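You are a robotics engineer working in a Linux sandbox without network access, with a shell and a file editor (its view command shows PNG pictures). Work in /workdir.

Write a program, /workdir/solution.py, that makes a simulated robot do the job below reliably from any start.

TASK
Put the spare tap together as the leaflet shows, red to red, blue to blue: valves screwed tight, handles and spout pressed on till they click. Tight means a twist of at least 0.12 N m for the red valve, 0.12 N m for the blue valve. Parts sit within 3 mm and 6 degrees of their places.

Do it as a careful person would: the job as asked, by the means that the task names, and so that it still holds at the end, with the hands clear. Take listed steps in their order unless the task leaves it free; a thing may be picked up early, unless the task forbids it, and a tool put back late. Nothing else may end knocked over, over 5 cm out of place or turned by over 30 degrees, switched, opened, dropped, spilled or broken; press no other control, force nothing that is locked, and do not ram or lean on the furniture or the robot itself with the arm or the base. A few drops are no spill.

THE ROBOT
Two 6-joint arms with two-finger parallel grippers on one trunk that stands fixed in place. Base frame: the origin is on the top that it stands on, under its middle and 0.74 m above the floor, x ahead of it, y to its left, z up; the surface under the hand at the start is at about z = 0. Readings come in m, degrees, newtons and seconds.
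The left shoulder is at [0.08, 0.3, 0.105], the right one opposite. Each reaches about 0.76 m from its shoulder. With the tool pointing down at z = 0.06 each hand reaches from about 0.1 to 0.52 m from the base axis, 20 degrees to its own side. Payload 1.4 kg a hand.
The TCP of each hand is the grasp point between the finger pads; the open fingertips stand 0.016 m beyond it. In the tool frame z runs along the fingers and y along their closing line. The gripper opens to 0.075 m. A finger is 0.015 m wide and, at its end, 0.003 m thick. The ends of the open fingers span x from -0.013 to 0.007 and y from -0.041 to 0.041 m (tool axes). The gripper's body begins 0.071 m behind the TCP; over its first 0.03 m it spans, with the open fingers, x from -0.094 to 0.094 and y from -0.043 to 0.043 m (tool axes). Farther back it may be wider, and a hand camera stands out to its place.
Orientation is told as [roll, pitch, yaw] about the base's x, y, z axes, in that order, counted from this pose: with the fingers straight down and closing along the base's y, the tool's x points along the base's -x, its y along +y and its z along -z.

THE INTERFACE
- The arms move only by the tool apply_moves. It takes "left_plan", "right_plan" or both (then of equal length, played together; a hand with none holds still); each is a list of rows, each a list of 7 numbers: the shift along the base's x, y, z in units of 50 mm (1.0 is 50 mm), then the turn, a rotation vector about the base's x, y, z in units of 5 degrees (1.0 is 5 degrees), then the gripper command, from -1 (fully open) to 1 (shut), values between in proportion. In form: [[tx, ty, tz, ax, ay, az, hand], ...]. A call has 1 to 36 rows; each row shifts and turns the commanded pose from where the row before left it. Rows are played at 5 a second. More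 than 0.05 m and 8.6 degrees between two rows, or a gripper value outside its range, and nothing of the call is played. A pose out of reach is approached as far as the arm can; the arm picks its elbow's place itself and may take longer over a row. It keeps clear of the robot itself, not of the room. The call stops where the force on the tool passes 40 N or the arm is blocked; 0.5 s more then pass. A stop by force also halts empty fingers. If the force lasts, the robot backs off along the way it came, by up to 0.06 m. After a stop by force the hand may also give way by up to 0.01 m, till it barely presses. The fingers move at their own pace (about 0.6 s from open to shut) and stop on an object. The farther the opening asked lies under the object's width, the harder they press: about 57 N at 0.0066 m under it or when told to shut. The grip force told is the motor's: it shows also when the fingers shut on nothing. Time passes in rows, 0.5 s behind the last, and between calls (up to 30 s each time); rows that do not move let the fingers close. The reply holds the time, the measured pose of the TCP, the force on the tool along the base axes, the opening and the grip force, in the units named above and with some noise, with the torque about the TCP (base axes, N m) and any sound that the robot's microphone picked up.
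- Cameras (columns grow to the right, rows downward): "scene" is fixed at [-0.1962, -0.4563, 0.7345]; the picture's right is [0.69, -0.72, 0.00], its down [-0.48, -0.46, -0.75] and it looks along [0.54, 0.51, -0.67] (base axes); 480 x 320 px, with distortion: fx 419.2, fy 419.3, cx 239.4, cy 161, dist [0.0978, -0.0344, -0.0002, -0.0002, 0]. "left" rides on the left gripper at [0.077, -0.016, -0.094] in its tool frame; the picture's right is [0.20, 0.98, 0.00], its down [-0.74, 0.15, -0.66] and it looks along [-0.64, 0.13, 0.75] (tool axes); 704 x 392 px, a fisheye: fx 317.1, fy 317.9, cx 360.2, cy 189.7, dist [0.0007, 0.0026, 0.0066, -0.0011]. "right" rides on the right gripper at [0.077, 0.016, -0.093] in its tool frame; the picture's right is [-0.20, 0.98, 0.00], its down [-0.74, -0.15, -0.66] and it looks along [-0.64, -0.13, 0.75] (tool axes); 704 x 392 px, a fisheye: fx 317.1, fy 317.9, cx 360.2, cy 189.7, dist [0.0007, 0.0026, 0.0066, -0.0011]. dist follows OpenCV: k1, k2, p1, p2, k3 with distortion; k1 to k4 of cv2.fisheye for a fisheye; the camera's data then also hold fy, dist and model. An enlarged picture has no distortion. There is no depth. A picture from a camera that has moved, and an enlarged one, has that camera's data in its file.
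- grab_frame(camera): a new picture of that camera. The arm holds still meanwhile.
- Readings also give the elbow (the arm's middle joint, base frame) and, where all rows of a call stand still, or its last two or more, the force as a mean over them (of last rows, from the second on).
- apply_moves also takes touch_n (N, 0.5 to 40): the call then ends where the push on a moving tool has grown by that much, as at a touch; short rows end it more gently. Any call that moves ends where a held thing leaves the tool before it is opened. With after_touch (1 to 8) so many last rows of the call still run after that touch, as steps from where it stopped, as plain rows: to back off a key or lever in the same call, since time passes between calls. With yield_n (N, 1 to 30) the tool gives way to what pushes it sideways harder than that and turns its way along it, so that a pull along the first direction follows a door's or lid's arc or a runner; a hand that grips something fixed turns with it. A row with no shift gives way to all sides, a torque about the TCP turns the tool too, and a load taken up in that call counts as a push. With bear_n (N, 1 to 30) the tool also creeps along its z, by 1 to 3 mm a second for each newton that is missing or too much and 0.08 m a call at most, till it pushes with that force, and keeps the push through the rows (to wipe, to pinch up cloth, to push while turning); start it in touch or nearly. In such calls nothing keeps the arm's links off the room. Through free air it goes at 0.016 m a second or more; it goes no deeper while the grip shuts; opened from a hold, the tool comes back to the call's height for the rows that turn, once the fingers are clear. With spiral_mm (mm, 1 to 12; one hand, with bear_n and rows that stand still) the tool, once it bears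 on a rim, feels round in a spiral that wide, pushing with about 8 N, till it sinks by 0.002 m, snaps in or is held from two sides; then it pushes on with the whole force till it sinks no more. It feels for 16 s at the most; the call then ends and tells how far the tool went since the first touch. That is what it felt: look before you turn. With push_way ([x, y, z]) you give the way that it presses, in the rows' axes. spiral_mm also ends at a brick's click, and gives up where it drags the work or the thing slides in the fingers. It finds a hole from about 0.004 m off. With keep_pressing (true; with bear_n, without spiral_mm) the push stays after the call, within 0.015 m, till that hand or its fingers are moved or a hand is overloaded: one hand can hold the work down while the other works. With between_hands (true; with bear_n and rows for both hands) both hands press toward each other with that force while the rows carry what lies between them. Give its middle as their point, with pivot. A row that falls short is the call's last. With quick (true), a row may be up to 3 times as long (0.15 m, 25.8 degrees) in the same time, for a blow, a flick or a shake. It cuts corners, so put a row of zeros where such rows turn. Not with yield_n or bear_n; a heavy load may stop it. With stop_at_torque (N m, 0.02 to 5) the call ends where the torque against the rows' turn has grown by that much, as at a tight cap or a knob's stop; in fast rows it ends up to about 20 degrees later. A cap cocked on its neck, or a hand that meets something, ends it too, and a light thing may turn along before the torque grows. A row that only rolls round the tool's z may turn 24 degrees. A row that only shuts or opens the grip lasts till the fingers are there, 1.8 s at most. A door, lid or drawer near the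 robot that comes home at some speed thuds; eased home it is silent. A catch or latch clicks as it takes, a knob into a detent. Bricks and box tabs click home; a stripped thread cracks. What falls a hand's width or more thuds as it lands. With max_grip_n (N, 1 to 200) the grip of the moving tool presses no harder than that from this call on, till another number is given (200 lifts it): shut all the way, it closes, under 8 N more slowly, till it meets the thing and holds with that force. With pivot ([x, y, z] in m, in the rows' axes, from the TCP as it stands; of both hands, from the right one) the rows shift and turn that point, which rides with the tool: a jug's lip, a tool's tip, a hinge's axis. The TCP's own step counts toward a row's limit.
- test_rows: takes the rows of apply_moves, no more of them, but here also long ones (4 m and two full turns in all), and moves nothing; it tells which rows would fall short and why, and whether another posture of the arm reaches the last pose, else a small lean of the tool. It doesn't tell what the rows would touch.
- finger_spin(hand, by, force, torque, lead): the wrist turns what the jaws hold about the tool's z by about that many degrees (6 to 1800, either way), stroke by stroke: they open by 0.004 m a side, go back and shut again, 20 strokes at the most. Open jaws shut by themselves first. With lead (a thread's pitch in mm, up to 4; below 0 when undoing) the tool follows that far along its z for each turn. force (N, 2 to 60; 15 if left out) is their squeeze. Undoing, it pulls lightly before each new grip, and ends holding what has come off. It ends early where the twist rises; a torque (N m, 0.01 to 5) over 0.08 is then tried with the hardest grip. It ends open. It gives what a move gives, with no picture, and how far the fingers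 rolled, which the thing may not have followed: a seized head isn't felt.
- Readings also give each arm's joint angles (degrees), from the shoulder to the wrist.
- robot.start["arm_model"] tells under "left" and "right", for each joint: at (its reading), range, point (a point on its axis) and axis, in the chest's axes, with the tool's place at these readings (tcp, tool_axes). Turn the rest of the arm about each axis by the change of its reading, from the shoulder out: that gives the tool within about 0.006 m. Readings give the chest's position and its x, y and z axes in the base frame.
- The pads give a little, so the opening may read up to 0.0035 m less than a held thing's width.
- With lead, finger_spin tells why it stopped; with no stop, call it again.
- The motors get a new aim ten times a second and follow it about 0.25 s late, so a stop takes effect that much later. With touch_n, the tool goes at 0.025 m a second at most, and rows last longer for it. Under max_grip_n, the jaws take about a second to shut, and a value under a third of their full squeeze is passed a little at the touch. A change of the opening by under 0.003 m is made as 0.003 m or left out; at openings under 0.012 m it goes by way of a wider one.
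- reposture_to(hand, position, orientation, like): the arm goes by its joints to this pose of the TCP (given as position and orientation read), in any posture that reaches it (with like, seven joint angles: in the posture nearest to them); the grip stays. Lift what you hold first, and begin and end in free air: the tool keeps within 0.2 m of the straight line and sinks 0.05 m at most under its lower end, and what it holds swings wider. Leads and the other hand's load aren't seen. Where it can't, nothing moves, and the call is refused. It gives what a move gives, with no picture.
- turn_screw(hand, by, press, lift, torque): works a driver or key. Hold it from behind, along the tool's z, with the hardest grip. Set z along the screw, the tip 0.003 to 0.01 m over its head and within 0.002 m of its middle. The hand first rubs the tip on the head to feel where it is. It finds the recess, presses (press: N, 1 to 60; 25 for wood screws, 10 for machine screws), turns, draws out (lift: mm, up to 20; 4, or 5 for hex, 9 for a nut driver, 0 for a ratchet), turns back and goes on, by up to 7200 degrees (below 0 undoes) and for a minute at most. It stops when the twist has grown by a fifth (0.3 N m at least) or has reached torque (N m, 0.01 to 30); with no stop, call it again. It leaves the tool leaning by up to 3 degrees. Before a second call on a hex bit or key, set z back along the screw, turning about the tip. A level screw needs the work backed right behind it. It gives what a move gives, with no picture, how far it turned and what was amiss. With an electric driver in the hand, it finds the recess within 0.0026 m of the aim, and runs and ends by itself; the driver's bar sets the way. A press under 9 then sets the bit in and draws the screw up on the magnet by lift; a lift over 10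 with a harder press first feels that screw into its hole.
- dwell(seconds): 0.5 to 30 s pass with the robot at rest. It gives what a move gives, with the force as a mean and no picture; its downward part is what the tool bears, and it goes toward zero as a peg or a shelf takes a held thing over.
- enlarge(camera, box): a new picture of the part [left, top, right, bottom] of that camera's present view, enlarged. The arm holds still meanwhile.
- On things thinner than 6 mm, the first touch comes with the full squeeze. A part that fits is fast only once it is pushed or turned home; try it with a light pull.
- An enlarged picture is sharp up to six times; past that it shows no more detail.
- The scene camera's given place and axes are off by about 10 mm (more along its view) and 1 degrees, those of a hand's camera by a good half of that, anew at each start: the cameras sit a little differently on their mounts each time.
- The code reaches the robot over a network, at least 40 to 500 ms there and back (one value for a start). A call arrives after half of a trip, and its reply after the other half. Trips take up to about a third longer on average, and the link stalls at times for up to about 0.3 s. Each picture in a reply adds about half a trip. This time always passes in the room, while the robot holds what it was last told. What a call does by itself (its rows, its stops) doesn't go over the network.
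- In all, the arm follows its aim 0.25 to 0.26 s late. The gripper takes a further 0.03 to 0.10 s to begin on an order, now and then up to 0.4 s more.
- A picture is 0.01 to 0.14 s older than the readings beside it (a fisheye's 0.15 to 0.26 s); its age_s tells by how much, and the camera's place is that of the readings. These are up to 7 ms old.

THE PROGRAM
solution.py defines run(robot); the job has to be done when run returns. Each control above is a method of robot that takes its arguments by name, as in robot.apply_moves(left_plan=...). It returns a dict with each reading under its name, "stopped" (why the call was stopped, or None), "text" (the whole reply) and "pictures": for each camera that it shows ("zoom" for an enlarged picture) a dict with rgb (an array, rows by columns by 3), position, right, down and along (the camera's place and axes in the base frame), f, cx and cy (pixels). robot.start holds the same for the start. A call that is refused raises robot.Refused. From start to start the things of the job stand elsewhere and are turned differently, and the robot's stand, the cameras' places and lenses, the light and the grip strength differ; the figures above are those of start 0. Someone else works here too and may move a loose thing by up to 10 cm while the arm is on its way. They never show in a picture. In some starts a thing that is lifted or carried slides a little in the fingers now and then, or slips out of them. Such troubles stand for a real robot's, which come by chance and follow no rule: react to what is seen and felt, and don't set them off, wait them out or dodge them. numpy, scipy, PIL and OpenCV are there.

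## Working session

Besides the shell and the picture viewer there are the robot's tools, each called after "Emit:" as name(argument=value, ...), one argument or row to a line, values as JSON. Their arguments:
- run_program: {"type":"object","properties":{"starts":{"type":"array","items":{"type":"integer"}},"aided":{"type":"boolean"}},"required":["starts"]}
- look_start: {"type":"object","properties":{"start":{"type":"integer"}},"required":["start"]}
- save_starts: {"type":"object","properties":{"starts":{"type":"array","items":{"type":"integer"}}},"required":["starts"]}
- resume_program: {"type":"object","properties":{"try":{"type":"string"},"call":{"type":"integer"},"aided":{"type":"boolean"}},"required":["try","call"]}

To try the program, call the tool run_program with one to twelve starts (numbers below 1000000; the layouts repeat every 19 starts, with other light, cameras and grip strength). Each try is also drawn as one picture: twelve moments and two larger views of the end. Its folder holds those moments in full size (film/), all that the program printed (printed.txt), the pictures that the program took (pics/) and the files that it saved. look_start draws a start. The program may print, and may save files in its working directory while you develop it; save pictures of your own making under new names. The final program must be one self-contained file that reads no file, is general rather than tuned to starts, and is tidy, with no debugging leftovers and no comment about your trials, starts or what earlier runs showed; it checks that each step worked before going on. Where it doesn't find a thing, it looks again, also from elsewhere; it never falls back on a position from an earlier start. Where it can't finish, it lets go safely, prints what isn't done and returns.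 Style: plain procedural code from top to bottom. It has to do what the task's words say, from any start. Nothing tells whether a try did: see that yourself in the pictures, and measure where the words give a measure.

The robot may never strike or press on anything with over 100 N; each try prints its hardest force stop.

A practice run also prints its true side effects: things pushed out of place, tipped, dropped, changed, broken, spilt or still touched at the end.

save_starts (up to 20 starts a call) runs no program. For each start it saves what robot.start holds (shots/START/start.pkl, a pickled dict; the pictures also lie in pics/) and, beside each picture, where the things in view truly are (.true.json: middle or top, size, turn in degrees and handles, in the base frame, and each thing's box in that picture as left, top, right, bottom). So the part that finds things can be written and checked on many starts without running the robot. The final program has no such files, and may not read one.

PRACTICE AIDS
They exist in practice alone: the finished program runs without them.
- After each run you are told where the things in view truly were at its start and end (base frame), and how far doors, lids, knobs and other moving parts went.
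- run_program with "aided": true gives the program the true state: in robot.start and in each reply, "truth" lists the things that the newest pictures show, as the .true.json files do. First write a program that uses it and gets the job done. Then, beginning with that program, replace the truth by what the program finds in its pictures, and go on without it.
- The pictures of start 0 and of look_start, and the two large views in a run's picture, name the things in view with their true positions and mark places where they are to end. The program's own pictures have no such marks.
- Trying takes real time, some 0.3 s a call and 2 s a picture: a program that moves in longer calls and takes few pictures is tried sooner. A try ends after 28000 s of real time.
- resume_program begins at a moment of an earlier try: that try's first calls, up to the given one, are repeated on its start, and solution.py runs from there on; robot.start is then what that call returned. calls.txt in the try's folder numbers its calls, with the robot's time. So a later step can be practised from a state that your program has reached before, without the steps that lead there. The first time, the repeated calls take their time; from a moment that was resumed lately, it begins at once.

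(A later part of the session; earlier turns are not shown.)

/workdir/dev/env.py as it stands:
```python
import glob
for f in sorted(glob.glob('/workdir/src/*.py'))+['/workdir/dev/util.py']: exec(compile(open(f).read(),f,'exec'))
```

```bash
cd /workdir && sed -n 1,350p src/i_steps.py
```

```text
# ---------------------------------------------------------------- measuring a part

COLOURED = {"valve": np.vstack([r * about(2, np.arange(0, 360, 20) * DEG)[..., 0] + [0, 0, z]
                                for r, z in ((0.0093, 0.0033), (0.005, 0), (0.0065, 0.0373))]),
            "handle": 0.004 * about(2, np.arange(0, 360, 30) * DEG)[..., 0] + [0, 0, 0.026]}


def has_its_colour(cam, name, T):
    """False where the coloured places of a part are in sight and have another colour."""
    kind = kind_of(name)
    if kind not in COLOURED:
        return True
    X = COLOURED[kind][in_sight(KINDS[kind]["model"], COLOURED[kind], apply(inv(T), cam["T"][:3, 3]))]
    uv = project(cam, apply(T, X))
    uv = uv[shows(cam, uv)]
    return len(uv) < 5 or sample(tint(cam, name.split()[0]), uv).mean() > 0.25


def match(job, cam, name, T, axes, spread, reach, rolls=(0,)):
    """The pose of a part that is near T in a picture, and the share of its edges that were found."""
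    model, view = KINDS[kind_of(name)]["model"], screened(job, cam, name)
    sight = unit(axes[:3, 3] - cam["T"][:3, 3])
    tries = []
    for depths in ((0, -4, 4), (-2, 2, -7, 7)):
        tries += [refit(view, model, T @ flat(0, 0, turn * DEG), axes, spread, reach, sight * depth * MM) for turn in rolls for depth in depths]
        fitted, quality, _ = max(tries, key=lambda found: found[1])
        if quality > 0.5 or quality < 0.2:
            break
    show(view, model, fitted, quality, T, axes)
    return fitted, quality * (name == job["arms"][cam["hand"]]["load"] or has_its_colour(cam, name, fitted))


def measure(job, cam, name, T, axes, spread, reach):
    """The pose of a part that is near T, from a picture and an enlargement of it, or None if it isn't there."""
    kind = kind_of(name)
    fitted, quality = match(job, cam, name, T, axes, spread, reach, KINDS[kind]["rolls"])
    if quality < SURE:
        return None
    zoom = look_closer(job, cam, KINDS[kind]["model"], fitted)
    fitted, quality = match(job, zoom, name, fitted, fitted @ inv(T) @ axes, np.array(spread) * 0.6, 16)
    return spun_as(kind, fitted, T) if quality > SURE else None


def spun_as(kind, fitted, T):
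    """A fitted pose; that of a round part is spun about its axis as T is."""
    return frame(fitted[:3, 3], swing(T[:3, 2], fitted[:3, 2]) @ T[:3, :3]) if kind in ("valve", "shroud") else fitted


SURE = 0.33
LEEWAY = {"valve": (3, 4, 4, 8, 4, 12), "shroud": (4, 4, 3, 1, 1, 8), "handle": (4, 4, 3, 1, 1, 8), "spout": (4, 4, 3, 1.5, 1.5, 8)}


def measuring_axes(name, T):
    return T @ MIDDLES["valve"] if kind_of(name) == "valve" else frame(middle_of(name, T))


def measure_loose(job, cam, name, T, unsure=1.0):
    """Notes where a part is if it is near T, and tells whether it is."""
    T = measure(job, cam, name, T, measuring_axes(name, T), np.array(LEEWAY[kind_of(name)]) * unsure, 24)
    if T is not None:
        job["parts"][name] = T
    return T is not None


def sees_held(job, arm, cam):
    """Notes how a hand holds its load, and tells whether the picture shows that."""
    name, T = arm["load"], cam["tool"] @ arm["held"]
    y, z = cam["tool"][:3, 1], T[:3, 2]
    x = unit(np.cross(y, z)) if abs(y @ z) < 0.7 else T[:3, 0]
    axes = frame(cam["tool"][:3, 3], np.c_[x, np.cross(z, x), z])
    if kind_of(name) == "handle":
        T = frame(T[:3, 3], axes[:3, :3] @ about(2, -45 * DEG))
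    T = measure(job, cam, name, T, axes, (4, 1.5, 4, 2, 8, 12), 24) if arm["gap"] > 0.003 else None
    if T is not None:
        arm["held"] = inv(cam["tool"]) @ T
    return T is not None


def measure_held(job, arm, cam):
    if not sees_held(job, arm, cam):
        raise Trouble(f"the {arm['load']} " + ("has slipped from the fingers" if arm["gap"] < 0.003 else "sits awry in the fingers"))


# ---------------------------------------------------------------- keeping track of the parts

SURVEY = ((6, -12, 100, 79, -42, -77), (-5, -14, 90, 72, 45, 105), (22, -30, 100, 80, 35, 110), (-20, -35, 98, 82, 35, 108), PARKED)


def survey(job):
    """Lifts both hands, looks the table over, and finds the tap and everything round it."""
    arms, cams = job["arms"].values(), []
    starts = {arm["hand"]: forward(arm["hand"], arm["q"]) for arm in arms}
    lifted = {hand: np.array([raised(T, 0.02), frame(T[:3, 3] * [1, 1, 0] + [-0.01, 0, 0.27], about(1, -33 * DEG) @ DOWN)])
              for hand, T in starts.items()}
    play(job, {hand: inverse(hand, T) for hand, T in lifted.items()})
    for posture in SURVEY:
        reply = play(job, {arm["hand"]: between(arm["q"], mirrored(arm["hand"], posture), 2 * DEG)[1:] for arm in arms}, rest=1)
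        if reply["stopped"]:
            raise Trouble(f"the arms were stopped while looking round: {reply['stopped']}")
        cams += [look(job, arm) for arm in arms]
    for arm in arms:
        arm["mount"] = camera_mount(arm["hand"], [{**cam, "T": arm["mount"], "hidden": cam["blind"]} for cam in cams if cam["hand"] == arm["hand"]])
    find_tap(job, [aim_camera(job, cam) for cam in cams])
    job["things"]["leaflet"] = find_leaflet(cams)
    for cam in cams:
        mark_taken(job, cam)
    note_holder(job, cams)
    kit = find_board(job, cams, FILTER_BLOCK)
    if kit is not None:
        job["things"]["kit"] = flat(*kit[:2, 3], wrap(yaw_of(kit), np.pi))
    for kind in FINDERS:
        for found in agreed(job, cams, kind):
            names = [f"{colour} {kind}" for colour in COLOURS if found["colour"] in (colour, None)]
            names = [name for name in names if name not in job["parts"]]
            if names:
                job["parts"][names[0]] = found["T"]


def look_round(job, postures):
    """Pictures of both hands' cameras from those of some postures high over the table for which there is room."""
    cams = []
    for hand, posture in product(HANDS, postures):
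        arm, q = make_way(job, hand), mirrored(hand, posture)
        if clearance(arm, q, hand_balls(hand, OPEN), obstacles(job, hand)) > 0.02:
            arm["opening"] = OPEN
            travel(job, arm, q)
            cams.append(look(job, arm))
    return cams


def note_holder(job, cams):
    """Finds the holder anew, and the spout in it."""
    before = job["things"].pop("holder", None)
    holder = find_board(job, cams, HOLDER)
    if holder is not None and "spout" not in job["on_tap"]:
        spout, quality = find_spout(cams, holder)
        last = job["parts"].get("spout", holder)
        if quality > 0.58 or stands(last) and last[2, 3] < 0.05 and "spout" not in job["fallen"]:
            job["parts"]["spout"] = spout
    if holder is not None or before is not None:
        job["things"]["holder"] = before if holder is None else holder


def leads(job, cams, name):
    """Poses at which the pictures suggest that a part may be, the likeliest first."""
    kind = kind_of(name)
    if kind == "spout":
        note_holder(job, cams)
        return [job["parts"][name]] if name in job["parts"] else []
    others = [T for other, T in job["parts"].items() if other != name and kind_of(other) == kind]
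    return [found["T"] for found in agreed(job, cams, kind)
            if found["colour"] in (name.split()[0], None) and all(apart(found["T"], T) > 0.025 for T in others)][:3]


def plainly_in_view(job, cam, name, model, T):
    return apart(cam["T"], T) < 0.35 and len(edges_in(screened(job, cam, name), model, T)[0]) > 0.8 * len(
        edges_in({**cam, "hidden": np.zeros_like(cam["hidden"])}, model, T)[0]) and in_view(cam, model, T) > 0.6


def check_neighbours(job, cam, but):
    """Follows the holder and the other loose parts in a picture, which may have been moved."""
    holder = job["things"].get("holder")
    if holder is not None and plainly_in_view(job, cam, "holder", HOLDER, holder):
        T, quality, _ = refit(screened(job, cam, "holder"), HOLDER, holder, holder, (6, 6, 3, 1, 1, 3), 20)
        show(screened(job, cam, "holder"), HOLDER, T, quality, holder, holder)
        if quality < 0.45:
            note_holder(job, [cam])
        else:
            job["things"]["holder"] = on_table(T)
    for name, T in list(job["parts"].items()):
        kind = kind_of(name)
        if name != but and name not in job["on_tap"] and plainly_in_view(job, cam, name, KINDS[kind]["model"], T):
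            for lead in last_seen_or_leads(job, cam, name):
                fitted, quality = match(job, cam, name, lead, measuring_axes(name, lead), LEEWAY[kind], 16)
                if quality > SURE:
                    job["parts"][name] = shifted(lead, ((fitted - lead) @ MIDDLES[kind])[:3, 3] * [1, 1, 0]) if kind != "spout" else fitted
                    break


def last_seen_or_leads(job, cam, name):
    if name in job["parts"]:
        yield job["parts"][name]
    yield from leads(job, [cam], name)


def hover(job, name, point, unlike=()):
    """A picture of a part at a point from close by, taken by the hand that sees it better."""
    distance = 0.28 if name == "spout" else 0.2 - 0.02 * (point[2] > 0.06)
    views = {hand: viewpoint(job, job["arms"][hand], point, distance, unlike) for hand in HANDS}
    hand = max(HANDS, key=lambda hand: views[hand][1])
    if views[hand][1] < -4:
        raise Trouble("no camera gets near enough")
    arm = make_way(job, hand)
    arm["opening"] = OPEN
    travel(job, arm, views[hand][0])
    cam = look(job, arm)
    sight_tap(job, cam)
    return cam


def unexplained_edges(job, cam, name):
    """The picture with all known things but one part hidden, except for the boards' tops, and its pixels that lie on an edge."""
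    solids = screened(job, cam, name)["screen"]
    boxes = [solid for solid in solids if solid["kind"] == "box"]
    known = model_mask(cam, boxes, np.eye(4), 6)
    for solid in boxes:
        known &= ~hull_mask(cam, apply(solid["T"], (solid["half"] - [0.005, 0.005, 0]) * list(product((-1, 1), (-1, 1), [1]))))
    known |= cam["hidden"] | cam["taken"] | model_mask(cam, [solid for solid in solids if solid["kind"] != "box"], np.eye(4), 5)
    F = cv2.GaussianBlur(cam["features"], (0, 0), 0.8)
    return {**cam, "hidden": known}, np.hypot(norm(cv2.Sobel(F, -1, 1, 0), axis=2), norm(cv2.Sobel(F, -1, 0, 1), axis=2)) > 0.36


def busy_places(job, cams, name):
    """Points on the table round which the pictures show many edges that no known thing accounts for, the busiest first."""
    cell, radius, busy, seen = 0.002, KINDS[kind_of(name)]["radius"], 0, 0
    for cam in cams:
        view, edges = unexplained_edges(job, cam, name)
        (on_edge, X), (in_picture, _) = (from_above(view, image, 0.014, cell) for image in (edges, np.ones(edges.shape)))
        busy, seen = busy + on_edge, seen + in_picture
    share = cv2.blur(busy / np.maximum(seen, 1), (5, 5))
    share, places = cv2.GaussianBlur(share * (share > 0.4), (0, 0), 0.55 * radius / cell), []
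    while share.max() > 0.04:
        places.append(X[np.unravel_index(share.argmax(), share.shape)])
        share[norm(X - places[-1], axis=-1) < 1.5 * radius] = 0
    blocks = scenery(job, name)
    return [p for p in places if room_to(blocks, p[None] + 0.02 * UP, 0.0) > 0]


def resting_guesses(job, cam, name, point):
    """For each way in which a small part can rest near a point, the poses that agree best with a picture."""
    kind, view = kind_of(name), screened(job, cam, name)
    radius = KINDS[kind]["radius"]
    reach = int(0.8 * radius * cam["f"][0] / norm(point - cam["T"][:3, 3]))
    levels = (0, 0.023) if room_to(fixtures(job), point[None], 0.0) < radius / 2 else (0,)
    for (tilt, spin), level in product(KINDS[kind]["rests"], levels):
        rest, tried = raised(resting(kind, tilt, spin), level), []
        height = middle_of(name, rest)[2]
        for yaw in np.arange(0, 360, 10) * DEG:
            T = flat(*on_level(cam, project(cam, point), height)[:2], yaw) @ rest
            score, slid = slide(view, KINDS[kind]["model"], T, reach)
            tried.append((score, shifted(T, on_level(cam, project(cam, middle_of(name, slid)), height) - middle_of(name, T))))
        yield from (T for _, T in sorted(tried, key=lambda pair: -pair[0])[:3])


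def spout_guesses(cams, point):
    """A fallen spout may lean on things anyhow: breeds poses whose middle line runs along bundles of edges and ends in brass."""
    line = np.vstack([np.linspace([0, 0, -0.018], [0, 0, 0.07], 9), SPOUT_LINE[1:]]) - MIDDLES["spout"][:3, 3]
    ways, spigot, count = unit(np.gradient(line, axis=0)), np.where(np.arange(len(line)) < 2, 1, -1), 12000
    fields = [cv2.GaussianBlur(np.dstack([edge_field(cam, 1.0), tint(cam, "brass")]), (0, 0), 4) for cam in cams]
    for tilt, spin in KINDS["spout"]["rests"]:
        R = about(2, CHANCE.random(count) * 2 * np.pi) @ resting("spout", tilt, spin)[:3, :3]
        middles = np.tile(point, (count, 1))
        for spread in (1, 0.5, 0.35, 0.25, 0.17, 0.12, 0.08):
            R = rot(CHANCE.normal(size=(count, 3)) * 22 * DEG * spread) @ R
            middles = middles + CHANCE.normal(size=(count, 3)) * 0.035 * spread
            low = apply(frame(middles, R), line)[..., 2].min(1) - 0.01
            middles[:, 2] += np.clip(low, -0.004, 0.03 * (spread < 1)) - low
            score, T = 0, frame(middles, R)
            for cam, field in zip(cams, fields):
                uv, n = with_normals(cam, T, line, ways)
                xx, xy, brass = np.moveaxis(sample(field, uv), -1, 0)
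                agreement = xx * (n[..., 0] ** 2 - n[..., 1] ** 2) + xy * 2 * n[..., 0] * n[..., 1] + brass * spigot
                score += np.where(shows(cam, uv), agreement, 0.15).mean(1)
            best = np.argsort(-score)[:int(300 * spread)]
            R, middles = np.resize(R[best], R.shape), np.resize(middles[best], middles.shape)
        yield from T[best[:4]] @ inv(MIDDLES["spout"])


def likeliest(job, cams, zooms, name, guesses):
    """Fits a part to pictures from each of these poses; gives the best fit's quality and pose."""
    kind, found = kind_of(name), []
    views, zooms = ([screened(job, cam, name) for cam in some_cams] for some_cams in (cams, zooms))
    for T in guesses:
        axes, tilt = frame(middle_of(name, T)), (8 if kind == "spout" else 3) * DEG
        model = placed(KINDS[kind]["model"], inv(axes) @ T)
        fitted = fit(views, model, axes, [0.006] * 3 + [tilt, tilt, 8 * DEG], (7, 5, 3.5, 2.5))[0]
        quality = np.mean([fit([zoom], model, fitted, [0.002] * 3 + [DEG] * 3, (7, 5, 3.5, 2.5, 1.5))[1] for zoom in zooms])
        found.append((quality, spun_as(kind, fitted @ inv(axes) @ T, T)))
    quality, T = max(found, key=lambda pair: pair[0])
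    show(zooms[0], KINDS[kind]["model"], T, quality, T, T)
    dbg("likeliest", name, np.round(sorted(q for q, _ in found)[::-1][:12], 2), middle_of(name, T) / MM, T[2, :3])
    return quality * all(has_its_colour(cam, name, T) for cam in cams), T


def recognise(job, cam, name, point, hunches):
    """Notes the pose of a part that lies anyhow near a point, from this picture and one from another side, and tells whether it is there."""
    kind = kind_of(name)
    round_about = [box((0, 0, 0), [0.9 * KINDS[kind]["radius"] / MM] * 3)], frame(point)
    zoom = look_closer(job, cam, *round_about)
    second = hover(job, name, point, [cam["T"][:3, 3]])
    cams, zooms = [aim_camera(job, cam), second], [aim_camera(job, zoom), look_closer(job, second, *round_about)]
    guesses = spout_guesses(cams, point) if kind == "spout" else (T for cam in cams for T in resting_guesses(job, cam, name, point))
    quality, T = likeliest(job, cams, zooms, name, hunches + list(guesses))
    if quality > 0.44:
        job["parts"][name] = raised(T, -lowest_point(kind, T)) if lowest_point(kind, T) < 0.003 else T
        job["fallen"].discard(name)
        check_neighbours(job, second, name)
    return quality > 0.44


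def found_near(job, cam, name, point):
    """Notes where a part is if it is near a point, as it was last seen or in any other way, and tells whether it is."""
    near, hunches = 0.04 + KINDS[kind_of(name)]["radius"], []
    for T in last_seen_or_leads(job, cam, name):
        if norm(middle_of(name, T) - point) < near:
            if name not in job["fallen"] and measure_loose(job, cam, name, T, 1.5):
                check_neighbours(job, cam, name)
                return True
            hunches.append(T)
    centres = [middle_of(name, T) for T in hunches if T[2, 3] > 0.05] + busy_places(job, [cam], name)
    centres = sorted(centres, key=lambda p: norm(p - point))[:1] + [middle_of(name, T) for T in hunches[1:]]
    centres = [p for p in centres if norm(p - point) < near]
    return bool(centres) and recognise(job, cam, name, centres[0], hunches)


def locate(job, name):
    """Finds a part from close by: where it was last seen, near there, or wherever a new survey shows something."""
    def likely_places(cams, count):
        for p in [middle_of(name, T) for T in leads(job, cams, name)] + busy_places(job, cams, name)[:count]:
            if all(norm((p - other)[:2]) > 0.025 for other in searched + places):
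                places.append(p)

    places = [middle_of(name, job["parts"][name])] if name in job["parts"] else []
    searched, rounds = [], [SURVEY, OUTSKIRTS]
    while len(searched) < 14:
        while rounds and not places:
            likely_places(look_round(job, rounds.pop(0)), 5)
        if not places:
            break
        searched.append(places.pop(0))
        try:
            cam = hover(job, name, searched[-1])
            if found_near(job, cam, name, searched[-1]):
                return
            likely_places([cam], 2 * (len(searched) < 3))
        except Trouble as trouble:
            print(f"{name}: {trouble}")
    raise Trouble(f"the {name} is nowhere to be seen")


OUTSKIRTS = ((-57, -9, 80, 62, 17, 115), (-110, -40, 112, 82, 45, 90))


# ---------------------------------------------------------------- taking a part and putting it down

def grip(job, name, plan):
    """Comes up to a part, looking at it on the way, and shuts the fingers on it."""
    arm = make_way(job, plan["hand"])
```

```bash
cd /workdir && sed -n 351,700p src/i_steps.py
```

```text
    grasp = inv(job["parts"][name]) @ plan["start"] @ plan["tool"]
    stand_off = backed(job["parts"][name] @ grasp, STAND_OFF)
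    arm["failed"].append(job["parts"][name] @ grasp)
    set_opening(job, arm, plan["opening"])
    travel(job, arm, motor_posture(arm, stand_off))
    try:
        for distance in (0.018, 0.0):
            if not measure_loose(job, look(job, arm), name, job["parts"][name]):
                raise Trouble(f"the {name} isn't where it was")
            settle_at(job, arm, backed(job["parts"][name] @ grasp, distance))
        set_opening(job, arm, 0.0, max_grip_n=200)
        dbg("gap", arm["gap"], plan["width"], arm["force"])
        if abs(arm["gap"] - plan["width"]) > min(0.0065, plan["width"] / 2):
            raise Trouble(f"the fingers missed the {name}")
    except Trouble:
        set_opening(job, arm, plan["opening"])
        glide(job, arm, stand_off, rest=2)
        raise
    arm.update(load=name, held=inv(plan["tool"]), failed=[])
    return arm


def lift(job, arm, height):
    glide(job, arm, raised(tool_of(arm), height), 0.3, 2)
    measure_held(job, arm, look(job, arm))


def holder_rise(job, cam, hole, height):
    """How far the holder has come up with the spout, which is lifted out of its hole by that height."""
    view, body = screened(job, cam, "holder"), frame([0.07, 0, -0.027])
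    fits = [refit(view, HOLDER, T @ body, T, (3, 3, 3, 2, 2, 5), 12)
            for T in (hole @ frame([0, 0, rise], about(1, rise / 0.17)) for rise in np.linspace(0, height, 4))]
    dbg("holder rise", [(round(f[1], 2), round((f[0] @ inv(body))[2, 3] / MM - 27)) for f in fits])
    rises = [((T @ inv(body))[2, 3] - 0.027, quality) for T, quality, _ in fits]
    return max(rises, key=lambda pair: pair[1] + 0.08 * (pair[0] < 0.008))[0]


def draw_out(job, arm):
    """Eases the spout out of its hole, leaning toward the holder's far end: else the holder jams on the spigot and comes along."""
    measure_held(job, arm, look(job, arm))
    spout = tool_of(arm) @ arm["held"]
    along = np.arctan2(*(job["things"]["holder"] - spout)[1::-1, 3])
    hole = flat(*apply(spout, [0, 0, -0.008])[:2], along, 0.027)
    upright = frame([0, 0, 0.008]) @ inv(hole) @ flat(*hole[:2, 3], yaw_of(spout), spout[2, 3]) @ inv(arm["held"])
    height = 0.0
    for sideways in (0, 2, -2, 3.5, -3.5, 0):
        leaning_tool = hole @ frame([0, 0, -0.008], about(0, sideways * DEG) @ about(1, 2.5 * DEG)) @ upright
        rise = 0.0
        while rise < 0.008:
            if height > 0.03:
                return
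            for step in np.arange(0, 0.0181, 0.003):
                glide(job, arm, raised(leaning_tool, height + step), 0.2, 2)
            height += step
            rise = holder_rise(job, look(job, arm), hole, height)
        height = max(height - rise, 0)
        glide(job, arm, raised(leaning_tool, height), 0.2, 2)
    let_go(job, arm, spout)
    raise Trouble("the spout sticks in its holder")


def let_go(job, arm, pose):
    job["parts"][arm["load"]], arm["load"] = pose, None
    set_opening(job, arm, arm["gap"] + 0.016)
    glide(job, arm, backed(tool_of(arm), 0.035), 0.3, 2)


def put_down(job, arm, pose):
    """Sets the held part down, or lets it go just over the table where it is to tip onto its feet."""
    name = arm["load"]
    spigot = 0.023 * (name == "spout" and stands(pose))
    tips = "releases" in KINDS[kind_of(name)] and (not stands(pose) or pose[2, 3] > 0.005)
    travel(job, arm, motor_posture(arm, raised(pose, 0.035) @ inv(arm["held"])))
    seen = sees_held(job, arm, look(job, arm))
    if arm["gap"] < 0.003:
        raise Trouble(f"the {name} has slipped from the fingers")
    if seen or tips:
        settle_at(job, arm, raised(pose, 0.002 if tips else spigot + 0.007) @ inv(arm["held"]), 0.002)
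    if tips:
        job["fallen"].add(name)
    else:
        press(job, arm, 2, int(height_over(arm, pose) / 0.003) + 7)
    if spigot and height_over(arm, pose) > 0.012:
        press(job, arm, 4, 10, spiral_mm=6)
    dbg("put down", untwist(inv(pose) @ tool_of(arm) @ arm["held"]) * SC)
    let_go(job, arm, pose)


def turn_in_holder(job, arm, pose):
    spout = tool_of(arm) @ arm["held"]
    turned = spout @ flat(0, 0, np.linspace(0, wrap(yaw_of(pose) - yaw_of(spout)), 30))
    follow(job, arm, turned @ inv(arm["held"]), 0.5, 1)
    let_go(job, arm, turned[-1])


# ---------------------------------------------------------------- putting a part on the tap

def tap_in(job, cam):
    """The tap as this picture shows it or, where too little of it shows, as the earlier ones did."""
    tap = sight_tap(job, cam)
    return job["tap"] if tap is None else tap


def line_up(job, arm, place, height):
    """Brings the held part to a height over its place on the tap, and gives that place as the hand's camera sees it."""
    for _ in range(6):
        cam = look(job, arm)
        seen = tap_in(job, cam) @ place
        measure_held(job, arm, cam)
        miss = untwist(inv(raised(seen, height)) @ tool_of(arm) @ arm["held"])
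        dbg("miss", miss * SC)
        if norm(miss[:2]) < 0.0009 and abs(miss[2]) < 0.002 and norm(miss[3:]) < 2 * DEG:
            return seen
        if norm(miss[:2]) > 0.003 and miss[2] < 0.004:
            settle_at(job, arm, raised(seen, height + 0.006) @ inv(arm["held"]), 0.002)
        settle_at(job, arm, raised(seen, height) @ inv(arm["held"]))
    if norm(miss[:2]) > 0.002 or norm(miss[3:]) > 4 * DEG:
        raise Trouble(f"the {arm['load']} can't be lined up with its place")
    return seen


def height_over(arm, place):
    dbg("   at", untwist(inv(place) @ tool_of(arm) @ arm["held"]) * SC)
    return (tool_of(arm) @ arm["held"] - place)[2, 3]


def clicks(job, arm):
    """Pushes straight down harder and harder till the held part is heard to click home, then eases off."""
    pushed, heard = 0, False
    while not heard and pushed < 40 and arm["force"][2] < 27:
        reply = bear_down(job, arm, 3)
        dbg("   push", pushed + 3, arm["force"], reply[arm["hand"] + "_torque"])
        pushed = 0 if reply["stopped"] else pushed + 3
        heard = any(sound in line for line in reply["text"].splitlines() if "heard" in line for sound in ("snap", "click"))
        if reply["stopped"]:
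            break
    bear_down(job, arm, -pushed)
    dbg("   eased", arm["force"])
    return heard


def sinks(job, arm, seen):
    """Lets the held part down onto its place, feeling for the way in if need be, and tells whether it has gone in."""
    rim = KINDS[kind_of(arm["load"])]["mouths"][-1] - 0.005
    press(job, arm, 4, 16)
    if height_over(arm, seen) > rim:
        press(job, arm, 8, 10, spiral_mm=4)
    if arm["gap"] < 0.003:
        raise Trouble(f"the {arm['load']} has slipped from the fingers")
    return height_over(arm, seen) < rim


def finish_seating(job, arm, place):
    name = arm["load"]
    if kind_of(name) in ("handle", "spout"):
        cam = look(job, arm)
        seen = tap_in(job, cam) @ place
        measure_held(job, arm, cam)
        T = tool_of(arm) @ arm["held"]
        dbg("   sunk", untwist(inv(seen) @ T) * SC)
        glide(job, arm, T @ flat(0, 0, -yaw_of(inv(seen) @ T)) @ inv(arm["held"]), 0.3, 2)
        if clicks(job, arm):
            job["clicked"].add(name)
    job["on_tap"].add(name)
    let_go(job, arm, raised(job["tap"] @ place, THREAD * (kind_of(name) == "valve")))


def put_on(job, arm):
    name = arm["load"]
    kind = kind_of(name)
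    for _ in range(3):
        seats = seat(job["tap"], name) @ KINDS[kind]["seat_turns"]
        pose = handiest(arm, seats, seat_ease(arm, kind, as_held(arm), seats, obstacles(job, arm["hand"], name))[:, 0])
        place = inv(job["tap"]) @ pose
        travel(job, arm, motor_posture(arm, raised(pose, KINDS[kind]["way_in"] + 0.004) @ inv(arm["held"])))
        for mouth in KINDS[kind]["mouths"]:
            seen = line_up(job, arm, place, mouth + 0.0035)
        mark(job, "lined_" + name.replace(" ", "_"), hand=arm["hand"], seen=seen, place=place)
        if sinks(job, arm, seen):
            return finish_seating(job, arm, place)
        lift(job, arm, KINDS[kind]["way_in"] + 0.004 - height_over(arm, seen))
    raise Trouble(f"the {name} doesn't go onto its place")


def off_its_seat(job, cam, name):
    """How far a part on the tap is from its seat: shift and turn in the seat's axes."""
    tap, seats = tap_in(job, cam), seat(job["tap"], name) @ KINDS[kind_of(name)]["seat_turns"]
    place = tap @ inv(job["tap"]) @ min(seats, key=lambda T: abs(yaw_of(inv(T) @ job["parts"][name])))
    for height in (0, 0.008):
        T = measure(job, cam, name, raised(place, height), raised(place, height), (2, 2, 4, 2, 2, 12), 12)
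        if T is not None:
            dbg("seat", name, untwist(inv(place) @ T) * SC)
            job["parts"][name] = job["tap"] @ inv(tap) @ T
            return untwist(inv(place) @ T)
    job["on_tap"].discard(name)
    raise Trouble(f"the {name} isn't on the tap")


TIGHT = 0.35


def screw_tight(job, name):
    """Turns a valve down stroke by stroke with a light grip, then with a hard one till the wrist bears the twist."""
    plan = plan_strokes(job, name)
    dbg({k: v for k, v in plan.items() if k != "tool"}, plan["tool"][:3, 2])
    arm = make_way(job, plan["hand"])
    tap, left, twist_borne = job["tap"], THREAD, 0.0

    def tool(turn, height):
        return seat(tap, name) @ flat(0, 0, -np.asarray(turn), height) @ plan["tool"]

    def turned():
        return wrap(-yaw_of(inv(seat(tap, name)) @ tool_of(arm) @ inv(plan["tool"])) - 1.0) + 1.0

    def roll(to, sink, pace, **options):
        return follow(job, arm, tool(np.linspace(turned(), to, 40), np.linspace(left, left - sink, 40)), pace, **options)

    set_opening(job, arm, 0.05)
    travel(job, arm, motor_posture(arm, tool(0, left) @ frame(plan["way"])))
    for _ in range(2):
        cam = look(job, arm)
        tap = tap_in(job, cam)
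        settle_at(job, arm, tool(0, left), 0.001)
    for _ in range(int(1.7 * THREAD / PITCH * 2 * np.pi / plan["span"])):
        set_opening(job, arm, 0.0, max_grip_n=18)
        if not 0.018 < arm["gap"] < 0.03:
            break
        reply = roll(plan["span"], 0.001, 1.0, stop_at_torque=0.12)
        left = max(left - PITCH * turned() / (2 * np.pi), 0)
        dbg("stroke", arm["gap"], round(turned() / DEG), round(left / MM, 1), arm["force"])
        if reply["stopped"]:
            set_opening(job, arm, 0.0, max_grip_n=200)
            while twist_borne < TIGHT and turned() < plan["span"] + SPARE_TURN - 5 * DEG:
                twist_borne = roll(turned() + 3 * DEG, 0, 0.5, rest=2)[arm["hand"] + "_torque"][2]
                dbg("twist", twist_borne, arm["gap"], round(turned() / DEG), arm["force"])
        set_opening(job, arm, 0.04)
        roll(0, 0, 1.0)
        if twist_borne >= TIGHT:
            break
        settle_at(job, arm, tool(0, left), 0.0015)
    set_opening(job, arm, 0.05)
    glide(job, arm, tool(0, THREAD) @ frame(plan["way"]), 0.3, 2)
    off = off_its_seat(job, look(job, arm), name)
    job["parts"][name] = seat(job["tap"], name)
    if twist_borne < TIGHT or off[2] > 0.0025:
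        raise Trouble(f"the {name} isn't tight yet")


def sits_right(job, name):
    kind = kind_of(name)
    cam = hover(job, name, middle_of(name, job["parts"][name]))
    off = off_its_seat(job, cam, name)
    down = abs(off[2]) < 0.003 if kind == "shroud" else name in job["clicked"] and abs(off[2]) < 0.007
    return down and np.abs(off[:2]).max() < 0.005 and np.abs(off[3:]).max() < 4.5 * DEG


# ---------------------------------------------------------------- the job

def note_slip(job, arm):
    """A part that has left the fingers is looked for under the hand: on its seat, or on the table."""
    name, arm["load"] = arm["load"], None
    T, place = tool_of(arm) @ arm["held"], seat(job["tap"], name)
    if norm((T - place)[:2, 3]) < 0.02:
        job["parts"][name] = flat(*place[:2, 3], yaw_of(T), place[2, 3] + 0.005)
    else:
        job["parts"][name] = shifted(job["parts"][name], (T - job["parts"][name])[:3, 3] * [1, 1, 0])
    job["fallen"].add(name)


def free_hands(job):
    """After trouble: puts down what a hand still holds, and opens the fingers."""
    for arm in job["arms"].values():
        if arm["load"] is not None and arm["gap"] < 0.003:
            note_slip(job, arm)
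        if arm["load"] is not None:
            name = arm["load"]
            spots, costs = releases(kind_of(name), job["parts"][name], free_spots(job, name))
            score = pick_ease(arm, as_held(arm), spots, obstacles(job, arm["hand"], name), -0.006)[:, 0]
            put_down(job, arm, handiest(arm, spots, score - np.minimum(costs, 2.5)))


def bring(job, name):
    """Brings a part onto the tap, by way of other spots if it has to."""
    for _ in range(4):
        locate(job, name)
        T, kind = job["parts"][name], kind_of(name)
        if kind == "valve" and stands(T) and apart(T, seat(job["tap"], name)) < 0.012:
            return job["on_tap"].add(name)
        plan = plan_transfer(job, name)
        dbg(name, {k: v for k, v in plan.items() if np.ndim(v) == 0}, plan["tool"][2, :3], plan["end"][:3, 3])
        arm = grip(job, name, plan)
        if name == "spout" and stands(T) and not plan["to_seat"]:
            turn_in_holder(job, arm, plan["end"])
            continue
        if name == "spout" and stands(T) and T[2, 3] < 0.05:
            draw_out(job, arm)
            lift(job, arm, 0.0)
        else:
            lift(job, arm, KINDS[kind]["way_in"] if stands(T) and T[2, 3] > 0.05 else LIFT)
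        if plan["to_seat"]:
            return put_on(job, arm)
        put_down(job, arm, plan["end"])
    raise Trouble(f"no spot suits the {name}")


def fit_part(job, name):
    """Tries till a part is on the tap as it should be, and tells whether it is."""
    for _ in range(8):
        try:
            free_hands(job)
            if name not in job["on_tap"]:
                bring(job, name)
            mark(job, "on_" + name.replace(" ", "_"))
            if kind_of(name) == "valve":
                screw_tight(job, name)
                return True
            if sits_right(job, name):
                return True
            job["on_tap"].discard(name)
            job["clicked"].discard(name)
            print(f"{name}: it doesn't sit right yet")
        except Trouble as trouble:
            print(f"{name}: {trouble}")
    return False


ORDER = [f"{colour} {kind}" for kind in ("valve", "shroud", "handle") for colour in COLOURS] + ["spout"]
```

```bash
cd /workdir && cat src/h_act.py
```

```text
# ---------------------------------------------------------------- moving

def read_pose(reply, hand):
    R = Rotation.from_euler("xyz", reply[hand + "_orientation"], degrees=True).as_matrix()
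    return frame(reply[hand + "_position"], R @ DOWN)


def new_job(robot):
    job = {"robot": robot, "arms": {}, "things": {}, "parts": {}, "on_tap": set(), "clicked": set(), "fallen": set()}
    for hand in HANDS:
        tool = read_pose(robot.start, hand)
        job["arms"][hand] = {"hand": hand, "errors": USUAL_ERRORS, "sightings": [], "q": inverse(hand, tool), "slack": np.zeros(6),
                             "mount": inv(tool) @ camera_of(robot.start["pictures"][hand])["T"], "opening": OPEN, "load": None,
                             "failed": []}
    note_readings(job, robot.start)
    return job


def note_readings(job, reply):
    for hand, arm in job["arms"].items():
        q = inverse(hand, read_pose(reply, hand))
        arm["slack"] = np.clip(arm["slack"] + (q - arm["q"]) / max(arm["errors"][10], 0.1 * DEG), -1, 1)
        arm.update(q=q, gap=reply[hand + "_finger_gap"], force=np.array(reply[hand + "_wrist_force"]))


def call(job, control, **arguments):
    try:
        reply = getattr(job["robot"], control)(**arguments)
    except job["robot"].Refused as refusal:
        raise Trouble(f"{control} was refused: {refusal}")
    if "left_position" in reply:
        note_readings(job, reply)
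    return reply


def tool_of(arm):
    return true_tool(arm["hand"], arm["errors"], arm["q"], arm["slack"])


def play(job, paths, pace=1.0, rest=0, **options):
    """Leads the arms through close sequences of postures; pace is a share of the top speed."""
    plans = {}
    for hand, path in paths.items():
        arm = job["arms"][hand]
        plans[hand] = rows_through(forward(hand, np.vstack([arm["q"], path])), 1 - 2 * arm["opening"] / OPEN, 0.045 * pace, 8.2 * DEG * pace)
    count = max(map(len, plans.values())) + rest
    for first in range(0, count, 36):
        rows = {hand + "_plan": (plan + [[0.0] * 6 + plan[-1][6:]] * (count - len(plan)))[first:first + 36] for hand, plan in plans.items()}
        reply = call(job, "apply_moves", **rows, **options)
        if reply["stopped"]:
            return reply
    for hand, path in paths.items():
        arm = job["arms"][hand]
        for left_to_go in arm["q"] - path:
            arm["slack"] = np.where(np.abs(left_to_go) > 1.5 * DEG, np.sign(left_to_go), arm["slack"])
    return reply


def follow(job, arm, tools, pace, rest=0, **options):
    """Leads a hand through a close sequence of true tool frames, the first being where it is."""
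    q = motor_posture(arm, tools)
    slack = np.clip(arm["slack"] + (q[1:] - q[0]) / (0.05 * DEG), -1, 1)
    return play(job, {arm["hand"]: q[1:] + arm["errors"][10] * slack}, pace, rest, **options)


def glide(job, arm, T, pace=0.4, rest=0, **options):
    """Moves a hand straight to where it is truly at T."""
    start = tool_of(arm)
    t = np.linspace(0, 1, int(apart(start, T) / 0.004 + norm(untwist(inv(start) @ T)[3:]) / (2 * DEG)) + 2)[:, None]
    R = rot(t * rvec(T[:3, :3] @ start[:3, :3].T)) @ start[:3, :3]
    return follow(job, arm, frame(start[:3, 3] + t * (T[:3, 3] - start[:3, 3]), R), pace, rest, **options)


def press(job, arm, force, rows, **options):
    """Lets a hand creep straight down till it pushes with that force."""
    ends = forward(arm["hand"], motor_posture(arm, np.array([tool_of(arm), raised(tool_of(arm), -0.01)])))
    way = [float(v) for v in unit(ends[1, :3, 3] - ends[0, :3, 3])]
    still = [[0.0] * 6 + [1 - 2 * arm["opening"] / OPEN]] * rows
    return call(job, "apply_moves", **{arm["hand"] + "_plan": still}, bear_n=force, push_way=way, **options)


GIVE = np.array([0.25, 0.25, 0.35, 5.5, 5.5, 5.5]) * DEG


def bear_down(job, arm, force):
    """Winds each soft joint up by its share, so that the hand pushes down harder by that force, and no more to the side."""
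    levers = (forward(arm["hand"], arm["q"] + 1e-4 * np.eye(6)) - forward(arm["hand"], arm["q"]))[:, 2, 3] / 1e-4
    return play(job, {arm["hand"]: between(arm["q"], arm["q"] - force * levers * GIVE)[1:]}, 0.12, 3)


def settle_at(job, arm, T, within=0.0007):
    """Glides to T, and again while the readings show that the hand has stopped short."""
    for _ in range(4):
        if glide(job, arm, T, rest=2)["stopped"] or apart(tool_of(arm), T) > 0.009:
            raise Trouble(f"the {arm['hand']} hand met something")
        if apart(tool_of(arm), T) < within:
            break


def set_opening(job, arm, opening, **options):
    arm["opening"] = min(opening, OPEN)
    return call(job, "apply_moves", **{arm["hand"] + "_plan": [[0.0] * 6 + [1 - 2 * arm["opening"] / OPEN]] * 2}, **options)


def load_balls(arm):
    if arm["load"] is None:
        return hand_balls(arm["hand"], max(arm["gap"], arm["opening"]))
    balls = KINDS[kind_of(arm["load"])]["balls"]
    return hand_balls(arm["hand"], arm["gap"], np.c_[apply(arm["held"], balls[:, :3]), balls[:, 3]])


def travel(job, arm, q):
    """Takes an arm round all known obstacles to a posture."""
    for _ in range(2):
        blocks = obstacles(job, arm["hand"], arm["load"], job["arms"][other_hand(arm["hand"])]["q"])
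        corners = find_path(arm, arm["q"], q, load_balls(arm), blocks)
        path = np.vstack([between(a, b, 2 * DEG)[1:] for a, b in zip(corners[:-1], corners[1:])])
        reply = play(job, {arm["hand"]: path}, 0.8, 3)
        if reply["stopped"]:
            raise Trouble(f"the {arm['hand']} arm was stopped on its way: {reply['stopped']}")
        if np.abs(arm["q"] - q).max() < 4 * DEG:
            return
    raise Trouble(f"the {arm['hand']} arm didn't get where it should")


def make_way(job, hand):
    """Parks the other arm, and gives this one."""
    other = job["arms"][other_hand(hand)]
    if np.abs(other["q"] - mirrored(other["hand"], PARKED)).max() > 6 * DEG:
        travel(job, other, mirrored(other["hand"], PARKED))
    return job["arms"][hand]


# ---------------------------------------------------------------- looking

def look(job, arm):
    reply = call(job, "grab_frame", camera=arm["hand"])
    cam = prepare(camera_of(reply["pictures"][arm["hand"]]))
    cam.update({key: arm[key] for key in ("hand", "q", "slack", "gap")})
    aim_camera(job, cam)
    if "tap" in job:
        mark_taken(job, cam)
    return cam


def look_closer(job, cam, model, T):
    """An enlarged picture of a shape that is in the hand camera's present view."""
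    uv = project(cam, apply(T, outline(model, apply(inv(T), cam["T"][:3, 3]), 0.004)[0]))
    size = min(np.ptp(uv, axis=0).max() + 50, 300)
    corner = np.clip((uv.min(0) + uv.max(0) - size) / 2, 0, np.array(cam["hidden"].shape[::-1]) - size)
    reply = call(job, "enlarge", camera=cam["hand"], box=[int(v) for v in np.r_[corner, corner + size]])
    zoom = camera_of(reply["pictures"]["zoom"])
    zoom = {**zoom, "rgb": cv2.resize(zoom["rgb"], None, fx=0.75, fy=0.75, interpolation=cv2.INTER_AREA),
            "f": zoom["f"] * 0.75, "c": (zoom["c"] + 0.5) * 0.75 - 0.5}
    zoom = prepare(zoom, cam["cast"])
    zoom.update({key: cam[key] for key in ("hand", "q", "slack", "gap")})
    return aim_camera(job, zoom)


def screened(job, cam, without):
    """A picture that knows which things other than one may hide what lies behind them."""
    solids = placed(TAP, job["tap"]) if without != "tap" else []
    if "holder" in job["things"] and without != "holder":
        solids = solids + placed(HOLDER[:1], job["things"]["holder"])
    arm = job["arms"][cam["hand"]]
    for name, T in job["parts"].items():
        if name != without:
            solids = solids + placed(KINDS[kind_of(name)]["model"], cam["tool"] @ arm["held"] if name == arm["load"] else T)
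    return {**cam, "screen": solids}


def refit(cam, model, T, axes, spread, reach, first=(0, 0, 0)):
    """Fits a shape that is near T; spread (mm, degrees) tells how it may have moved along and about the axes."""
    local = inv(axes) @ T
    model, spread = placed(model, local), np.array(spread) * np.repeat([MM, DEG], 3)
    fitted, quality, H = fit([cam], model, slide(cam, model, shifted(axes, first), reach)[1], spread, prior=axes)
    return fitted @ local, quality, H


def sight_tap(job, cam):
    """The tap's pose in this picture, or None; a good sighting also improves the arm's calibration."""
    view = screened(job, cam, "tap")
    if len(edges_in(view, TAP, job["tap"])[0]) < 110:
        return None
    T, quality, H = refit(view, TAP, job["tap"], job["tap"], (10, 10, 10, 2, 2, 2), 24)
    show(view, TAP, T, quality, job["tap"], job["tap"])
    if quality < 0.45:
        return None
    note_sighting(job, cam, T, H)
    seen = inv(cam["T"]) @ T
    calibrate(job)
    return aim_camera(job, cam)["T"] @ seen


def viewpoint(job, arm, point, distance=0.2, unlike=()):
    """The best posture in which a hand's camera looks at a point, from another side than those in unlike, and its merit."""
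    tilt, heading, roll = (v.ravel() * DEG for v in np.meshgrid((5, 15, 25, 35, 45), range(0, 360, 30), range(0, 360, 20)))
    R = about(2, heading) @ about(1, np.pi - tilt) @ about(2, roll)
    tools = frame(point - distance * R[..., 2], R @ about(0, -8 * DEG)) @ inv(arm["mount"])
    blocks = obstacles(job, arm["hand"])
    q = motor_posture(arm, tools)
    ok = joint_room(q) > 3 * DEG
    if not ok.any():
        return None, -9
    q, way, tilt = q[ok], -R[ok, :, 2], tilt[ok]
    room = clearance(arm, q, hand_balls(arm["hand"], OPEN), blocks)
    sight = room_to(blocks, point + way[:, None] * np.arange(0.06, distance, 0.01)[:, None], 0.0)
    merit = np.minimum(room / 0.03, 1) + np.minimum(sight / 0.03, 1) - tilt - 0.1 * np.abs(q - arm["q"]).max(1) - 9 * (room < 0.015)
    for eye in unlike:
        merit -= 2 * np.maximum(1 - angle_between(way, eye - point) / (35 * DEG), 0)
    return q[merit.argmax()], merit.max()
```

```bash
cd /workdir && ls runs | tr '\n' ' ' | cut -c1-3000; echo; grep -H -i "slip\|awry\|left the tool" runs/02[0-5]*/printed.txt runs/02[0-5]*/log.txt | cut -c1-200 | head -60
```

```text
002_start1 003_start1 004_start1 005_start1 006_start1 008_start0 008_start3 008_start4 009_start10 009_start5 009_start7 009_start8 010_start1 010_start11 010_start12 010_start13 010_start14 010_start15 010_start16 010_start17 010_start18 010_start2 010_start6 010_start9 011_start7 012_start7 013_start7 014_start7 015_start7 016_start7 017_start7 017_start8 018_start7 018_start8 019_start2 019_start7 019_start8 020_start0 020_start5 020_start7 020_start8 021_start1 021_start5 021_start7 022_start0 023_start1 023_start4 023_start5 023_start7 024_start0 024_start1 024_start2 024_start4 024_start5 024_start6 025_start10 025_start11 025_start6 025_start7 025_start8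 025_start9 026_start12 026_start15 026_start16 026_start18 027_start18 028_start18 

runs/024_start1/printed.txt:#346 red shroud: the left arm was stopped on its way: stopped in row 4 (left hand): the held thing left the tool; the commanded pose is now the measured one
runs/024_start2/printed.txt:#38 red valve: the left arm was stopped on its way: stopped in row 5 (left hand): the held thing left the tool; the commanded pose is now the measured one
runs/024_start2/printed.txt:#322 blue shroud: the left arm was stopped on its way: stopped in row 7 (left hand): the held thing left the tool; the commanded pose is now the measured one
runs/024_start2/printed.txt:#450 blue handle: the left arm was stopped on its way: stopped in row 11 (left hand): the held thing left the tool; the commanded pose is now the measured one
runs/024_start5/printed.txt:#133 blue valve: the right arm was stopped on its way: stopped in row 5 (right hand): the held thing left the tool; the commanded pose is now the measured one
runs/025_start10/printed.txt:#378 red handle: the left arm was stopped on its way: stopped in row 11 (left hand): the held thing left the tool; the commanded pose is now the measured one
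runs/025_start11/printed.txt:#31 red valve: the red valve has slipped from the fingers
runs/025_start11/printed.txt:#163 blue valve: the right arm was stopped on its way: stopped in row 4 (right hand): the held thing left the tool; the commanded pose is now the measured one
runs/025_start6/printed.txt:#192 blue valve: the right arm was stopped on its way: stopped in row 11 (right hand): the held thing left the tool; the commanded pose is now the measured one
runs/025_start6/printed.txt:#483 blue handle: the blue handle has slipped from the fingers
runs/024_start0/log.txt:   #164 right {} F [-0.5, 0.4, -0.5] gap 0.0 | stopped in row 5 (right hand): the held thing left the tool
runs/024_start1/log.txt:   #346 left {} F [0.4, 0.5, -0.6] gap 0.0 | stopped in row 4 (left hand): the held thing left the tool
runs/024_start1/log.txt:!! red shroud: the left arm was stopped on its way: stopped in row 4 (left hand): the held thing left the tool; the commanded pose is now the measured one
runs/024_start1/log.txt:   #477 left {} F [-0.2, 0.0, 0.1] gap 0.0 | stopped in row 5 (left hand): the held thing left the tool
runs/024_start2/log.txt:   #38 left {} F [2.0, 0.9, -0.5] gap 0.0 | stopped in row 5 (left hand): the held thing left the tool
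runs/024_start2/log.txt:!! red valve: the left arm was stopped on its way: stopped in row 5 (left hand): the held thing left the tool; the commanded pose is now the measured one
runs/024_start2/log.txt:   #168 left {} F [-0.2, 0.5, -1.3] gap 0.0 | stopped in row 5 (left hand): the held thing left the tool
runs/024_start2/log.txt:   #322 left {} F [0.9, -0.1, -0.2] gap 0.0 | stopped in row 7 (left hand): the held thing left the tool
runs/024_start2/log.txt:!! blue shroud: the left arm was stopped on its way: stopped in row 7 (left hand): the held thing left the tool; the commanded pose is now the measured one
runs/024_start2/log.txt:   #450 left {} F [-0.2, 0.6, -0.4] gap 0.0 | heard: thud stopped in row 11 (left hand): the held thing left the tool
runs/024_start2/log.txt:!! blue handle: the left arm was stopped on its way: stopped in row 11 (left hand): the held thing left the tool; the commanded pose is now the measured one
runs/024_start5/log.txt:   #133 right {} F [0.7, 0.0, 0.5] gap 0.0 | stopped in row 5 (right hand): the held thing left the tool
runs/024_start5/log.txt:!! blue valve: the right arm was stopped on its way: stopped in row 5 (right hand): the held thing left the tool; the commanded pose is now the measured one
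runs/025_start10/log.txt:   #378 left {} F [-1.2, -1.3, -0.6] gap 0.0 | stopped in row 11 (left hand): the held thing left the tool
runs/025_start10/log.txt:!! red handle: the left arm was stopped on its way: stopped in row 11 (left hand): the held thing left the tool; the commanded pose is now the measured one
runs/025_start11/log.txt:   #30 left {} F [0.2, 0.2, -0.9] gap 0.0 | stopped in row 5 (left hand): the held thing left the tool
runs/025_start11/log.txt:!! red valve: the red valve has slipped from the fingers
runs/025_start11/log.txt:   #163 right {} F [1.5, -0.3, 0.6] gap 0.0 | stopped in row 4 (right hand): the held thing left the tool
runs/025_start11/log.txt:!! blue valve: the right arm was stopped on its way: stopped in row 4 (right hand): the held thing left the tool; the commanded pose is now the measured one
runs/025_start6/log.txt:   #192 right {} F [1.3, -0.2, -0.2] gap 0.0 | stopped in row 11 (right hand): the held thing left the tool
runs/025_start6/log.txt:!! blue valve: the right arm was stopped on its way: stopped in row 11 (right hand): the held thing left the tool; the commanded pose is now the measured one
runs/025_start6/log.txt:   #482 left {} F [-0.6, -0.3, 0.0] gap 0.0 | stopped in row 5 (left hand): the held thing left the tool
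runs/025_start6/log.txt:!! blue handle: the blue handle has slipped from the fingers
```

```bash
cd /workdir && cat dev/t42.py dev/t18.py dev/ed.py; cat dev/odd.py
```

```text
src=open('dev/t18.py').read(); exec(src[:src.index("if __name__")])
rng=np.random.default_rng(int(sys.argv[2]) if sys.argv[2:] else 0)
def landed(kind,T):
    tilt=angle_between(T[:3,2],UP)/DEG
    if kind=='spout' or kind=='valve': return T
    r=(0 if tilt<45 else 95 if tilt<140 else 180) if kind=='shroud' else (0 if tilt<35 else 55 if tilt<92 else 180)
    z=T[:3,2]; return flat(*middle_of(kind,T)[:2],np.arctan2(z[1],z[0])+rng.normal()*.2)@resting(kind,r,45)
for case in sys.argv[1].split(','):
  kind,tilt,spin=case.split(':'); tilt=int(tilt); spin=int(spin)
  for it in range(6):
    s=int(rng.choice([0,1,2,4,5,6,7,8,9,10,11,12,13,14,15,16,17,18])); job=seen_job(s); job['fallen']=set()
    name='spout' if kind=='spout' else rng.choice(COLOURS)+' '+kind
    for n in ORDER[:ORDER.index(name)]: job['parts'][n]=seat(job['tap'],n)
    p0=middle_of(name,job['parts'][name])
    while True:
        T=flat(*(p0[:2]+rng.normal(size=2)*.05),rng.uniform(0,6.3))@resting(kind,tilt,spin*rng.choice([-1,1]))
        b=KINDS[kind]['balls']
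        if room_to(scenery(job,name),apply(T,b[:,:3]),b[:,3])>.002 and T[0,3]>.05: break
    job['parts'][name]=T; txt=''; t0=time.time()
    for k in range(4):
        try: p=plan_transfer(job,name)
        except Trouble: txt+='FAIL'; break
        G=p['tool']; txt+='%s%+.0f:%.1f'%(p['hand'][0].upper(),np.arccos(-G[2,2])/DEG*np.sign(G[2,0]),p['score'])+(' z%.0f'%(G[2,3]*1e3) if kind=='spout' else '')+('' if p['to_seat'] else ' >(%.0f,%.0f) '%(angle_between(p['end'][:3,2],UP)/DEG,lowest_point(kind,p['end'])*1e3))
        if p['to_seat']: break
        job['parts'][name]=landed(kind,p['end'])
    print(case,s,(middle_of(name,T)[:2]*1e3).round(),txt,'%.0fs'%(time.time()-t0),flush=True)
exec(open('dev/env.py').read())
def true_job(s):
    job,cams,tr=pickle.load(open(f'/workdir/v/survey{s}.pkl','rb')); job['parts']={}; job['things']={}
    d={t['name']:t for t in tr}; P=lambda t,o=0:flat(*t['centre'][:2],(t['yaw']+o)*DEG)
    for a in job['arms'].values(): a['errors'][0]=0; a['q']=np.array([-58,-38,103,82,24,111])*DEG*([1]*6 if a['hand']=='right' else [-1,1,1,1,-1,-1])
    return job
def seen_job(s):
    import os
    f=f'v/seen{s}.pkl'
    if os.path.exists(f):
        j=pickle.load(open(f,'rb'))
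        for a in j['arms'].values(): a['failed']=[]
        return j
    job,cams,tr=survey(s); job['things']=th={}; job['parts']=p={}
    th['leaflet']=find_leaflet(cams)
    for c in cams: mark_taken(job,c)
    T=find_board(job,cams,HOLDER)
    if T is not None: th['holder']=T; p['spout']=find_spout(cams,T)[0]
    T=find_board(job,cams,FILTER_BLOCK); th['kit']=flat(*T[:2,3],wrap(yaw_of(T),np.pi))
    for k in('valve','handle','shroud'):
        for i,f_ in enumerate(agreed(job,cams,k)[:2]): p[(f_['colour'] or COLOURS[i])+' '+k]=f_['T']
    for a in job['arms'].values(): a['q']=np.array([-58,-38,103,82,24,111])*DEG*([1]*6 if a['hand']=='right' else [-1,1,1,1,-1,-1])
    pickle.dump(job,open(f,'wb')); return job
if __name__=='__main__':
  for s in map(int,sys.argv[1:]) if sys.argv[1:] else sorted(SURVEYS):
    job=seen_job(s); o=[]; t0=time.time()
    for n in [c+' '+k for k in('valve','shroud','handle') for c in COLOURS]+['spout']:
        if n not in job['parts']: o.append('missing'); continue
        txt=''
        for it in range(3):
            try: p=plan_transfer(job,n)
            except Trouble: txt+='FAIL'; break
            G=p['tool']; txt+='%s%+.0f%s:%.1f'%(p['hand'][0].upper(),np.arccos(-G[2,2])/DEG*np.sign(G[2,0]),'w%.0f/%.0f'%(p['width']*1e3,p['opening']*1e3) if 'valve' in n else 'z%.0f'%(G[2,3]*1e3) if n=='spout' else '',p['score'])+('' if p['to_seat'] else '>')
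            job['parts'][n]=p['end']
            if p['to_seat']: break
        job['parts'][n]=seat(job['tap'],n); o.append(txt)
    print(s,' | '.join(o),'%.0fs'%(time.time()-t0),flush=True)
def sub(path,*pairs):
    p='/workdir/src/'+path; s=open(p).read()
    for a,b in zip(pairs[::2],pairs[1::2]):
        assert s.count(a)==1,(s.count(a),a); s=s.replace(a,b)
    open(p,'w').write(s)
exec(open('dev/env.py').read())
def odd(run):
    job,cams,near,truth=pickle.load(open(f'/workdir/runs/{run}/odd.pkl','rb'))
    for c in cams+[c for n in near for c in n[1:]]:
        prepare(c,c['cast']); aim_camera(job,c); mark_taken(job,c)
    return job,cams,near,truth
RUNS=sorted(d.split('/')[-2] for d in glob.glob('/workdir/runs/*/odd.pkl'))
def bright(im): return np.clip(im[:,:,::-1]*(110/max(np.median(im),40))**.6,0,255).astype(np.uint8)
def tile(ims,cols):
    ims=ims+[ims[0]*0]*(-len(ims)%cols); cv2.imwrite('/workdir/v/a.jpg',np.vstack([np.hstack(ims[i:i+cols]) for i in range(0,len(ims),cols)]))
```

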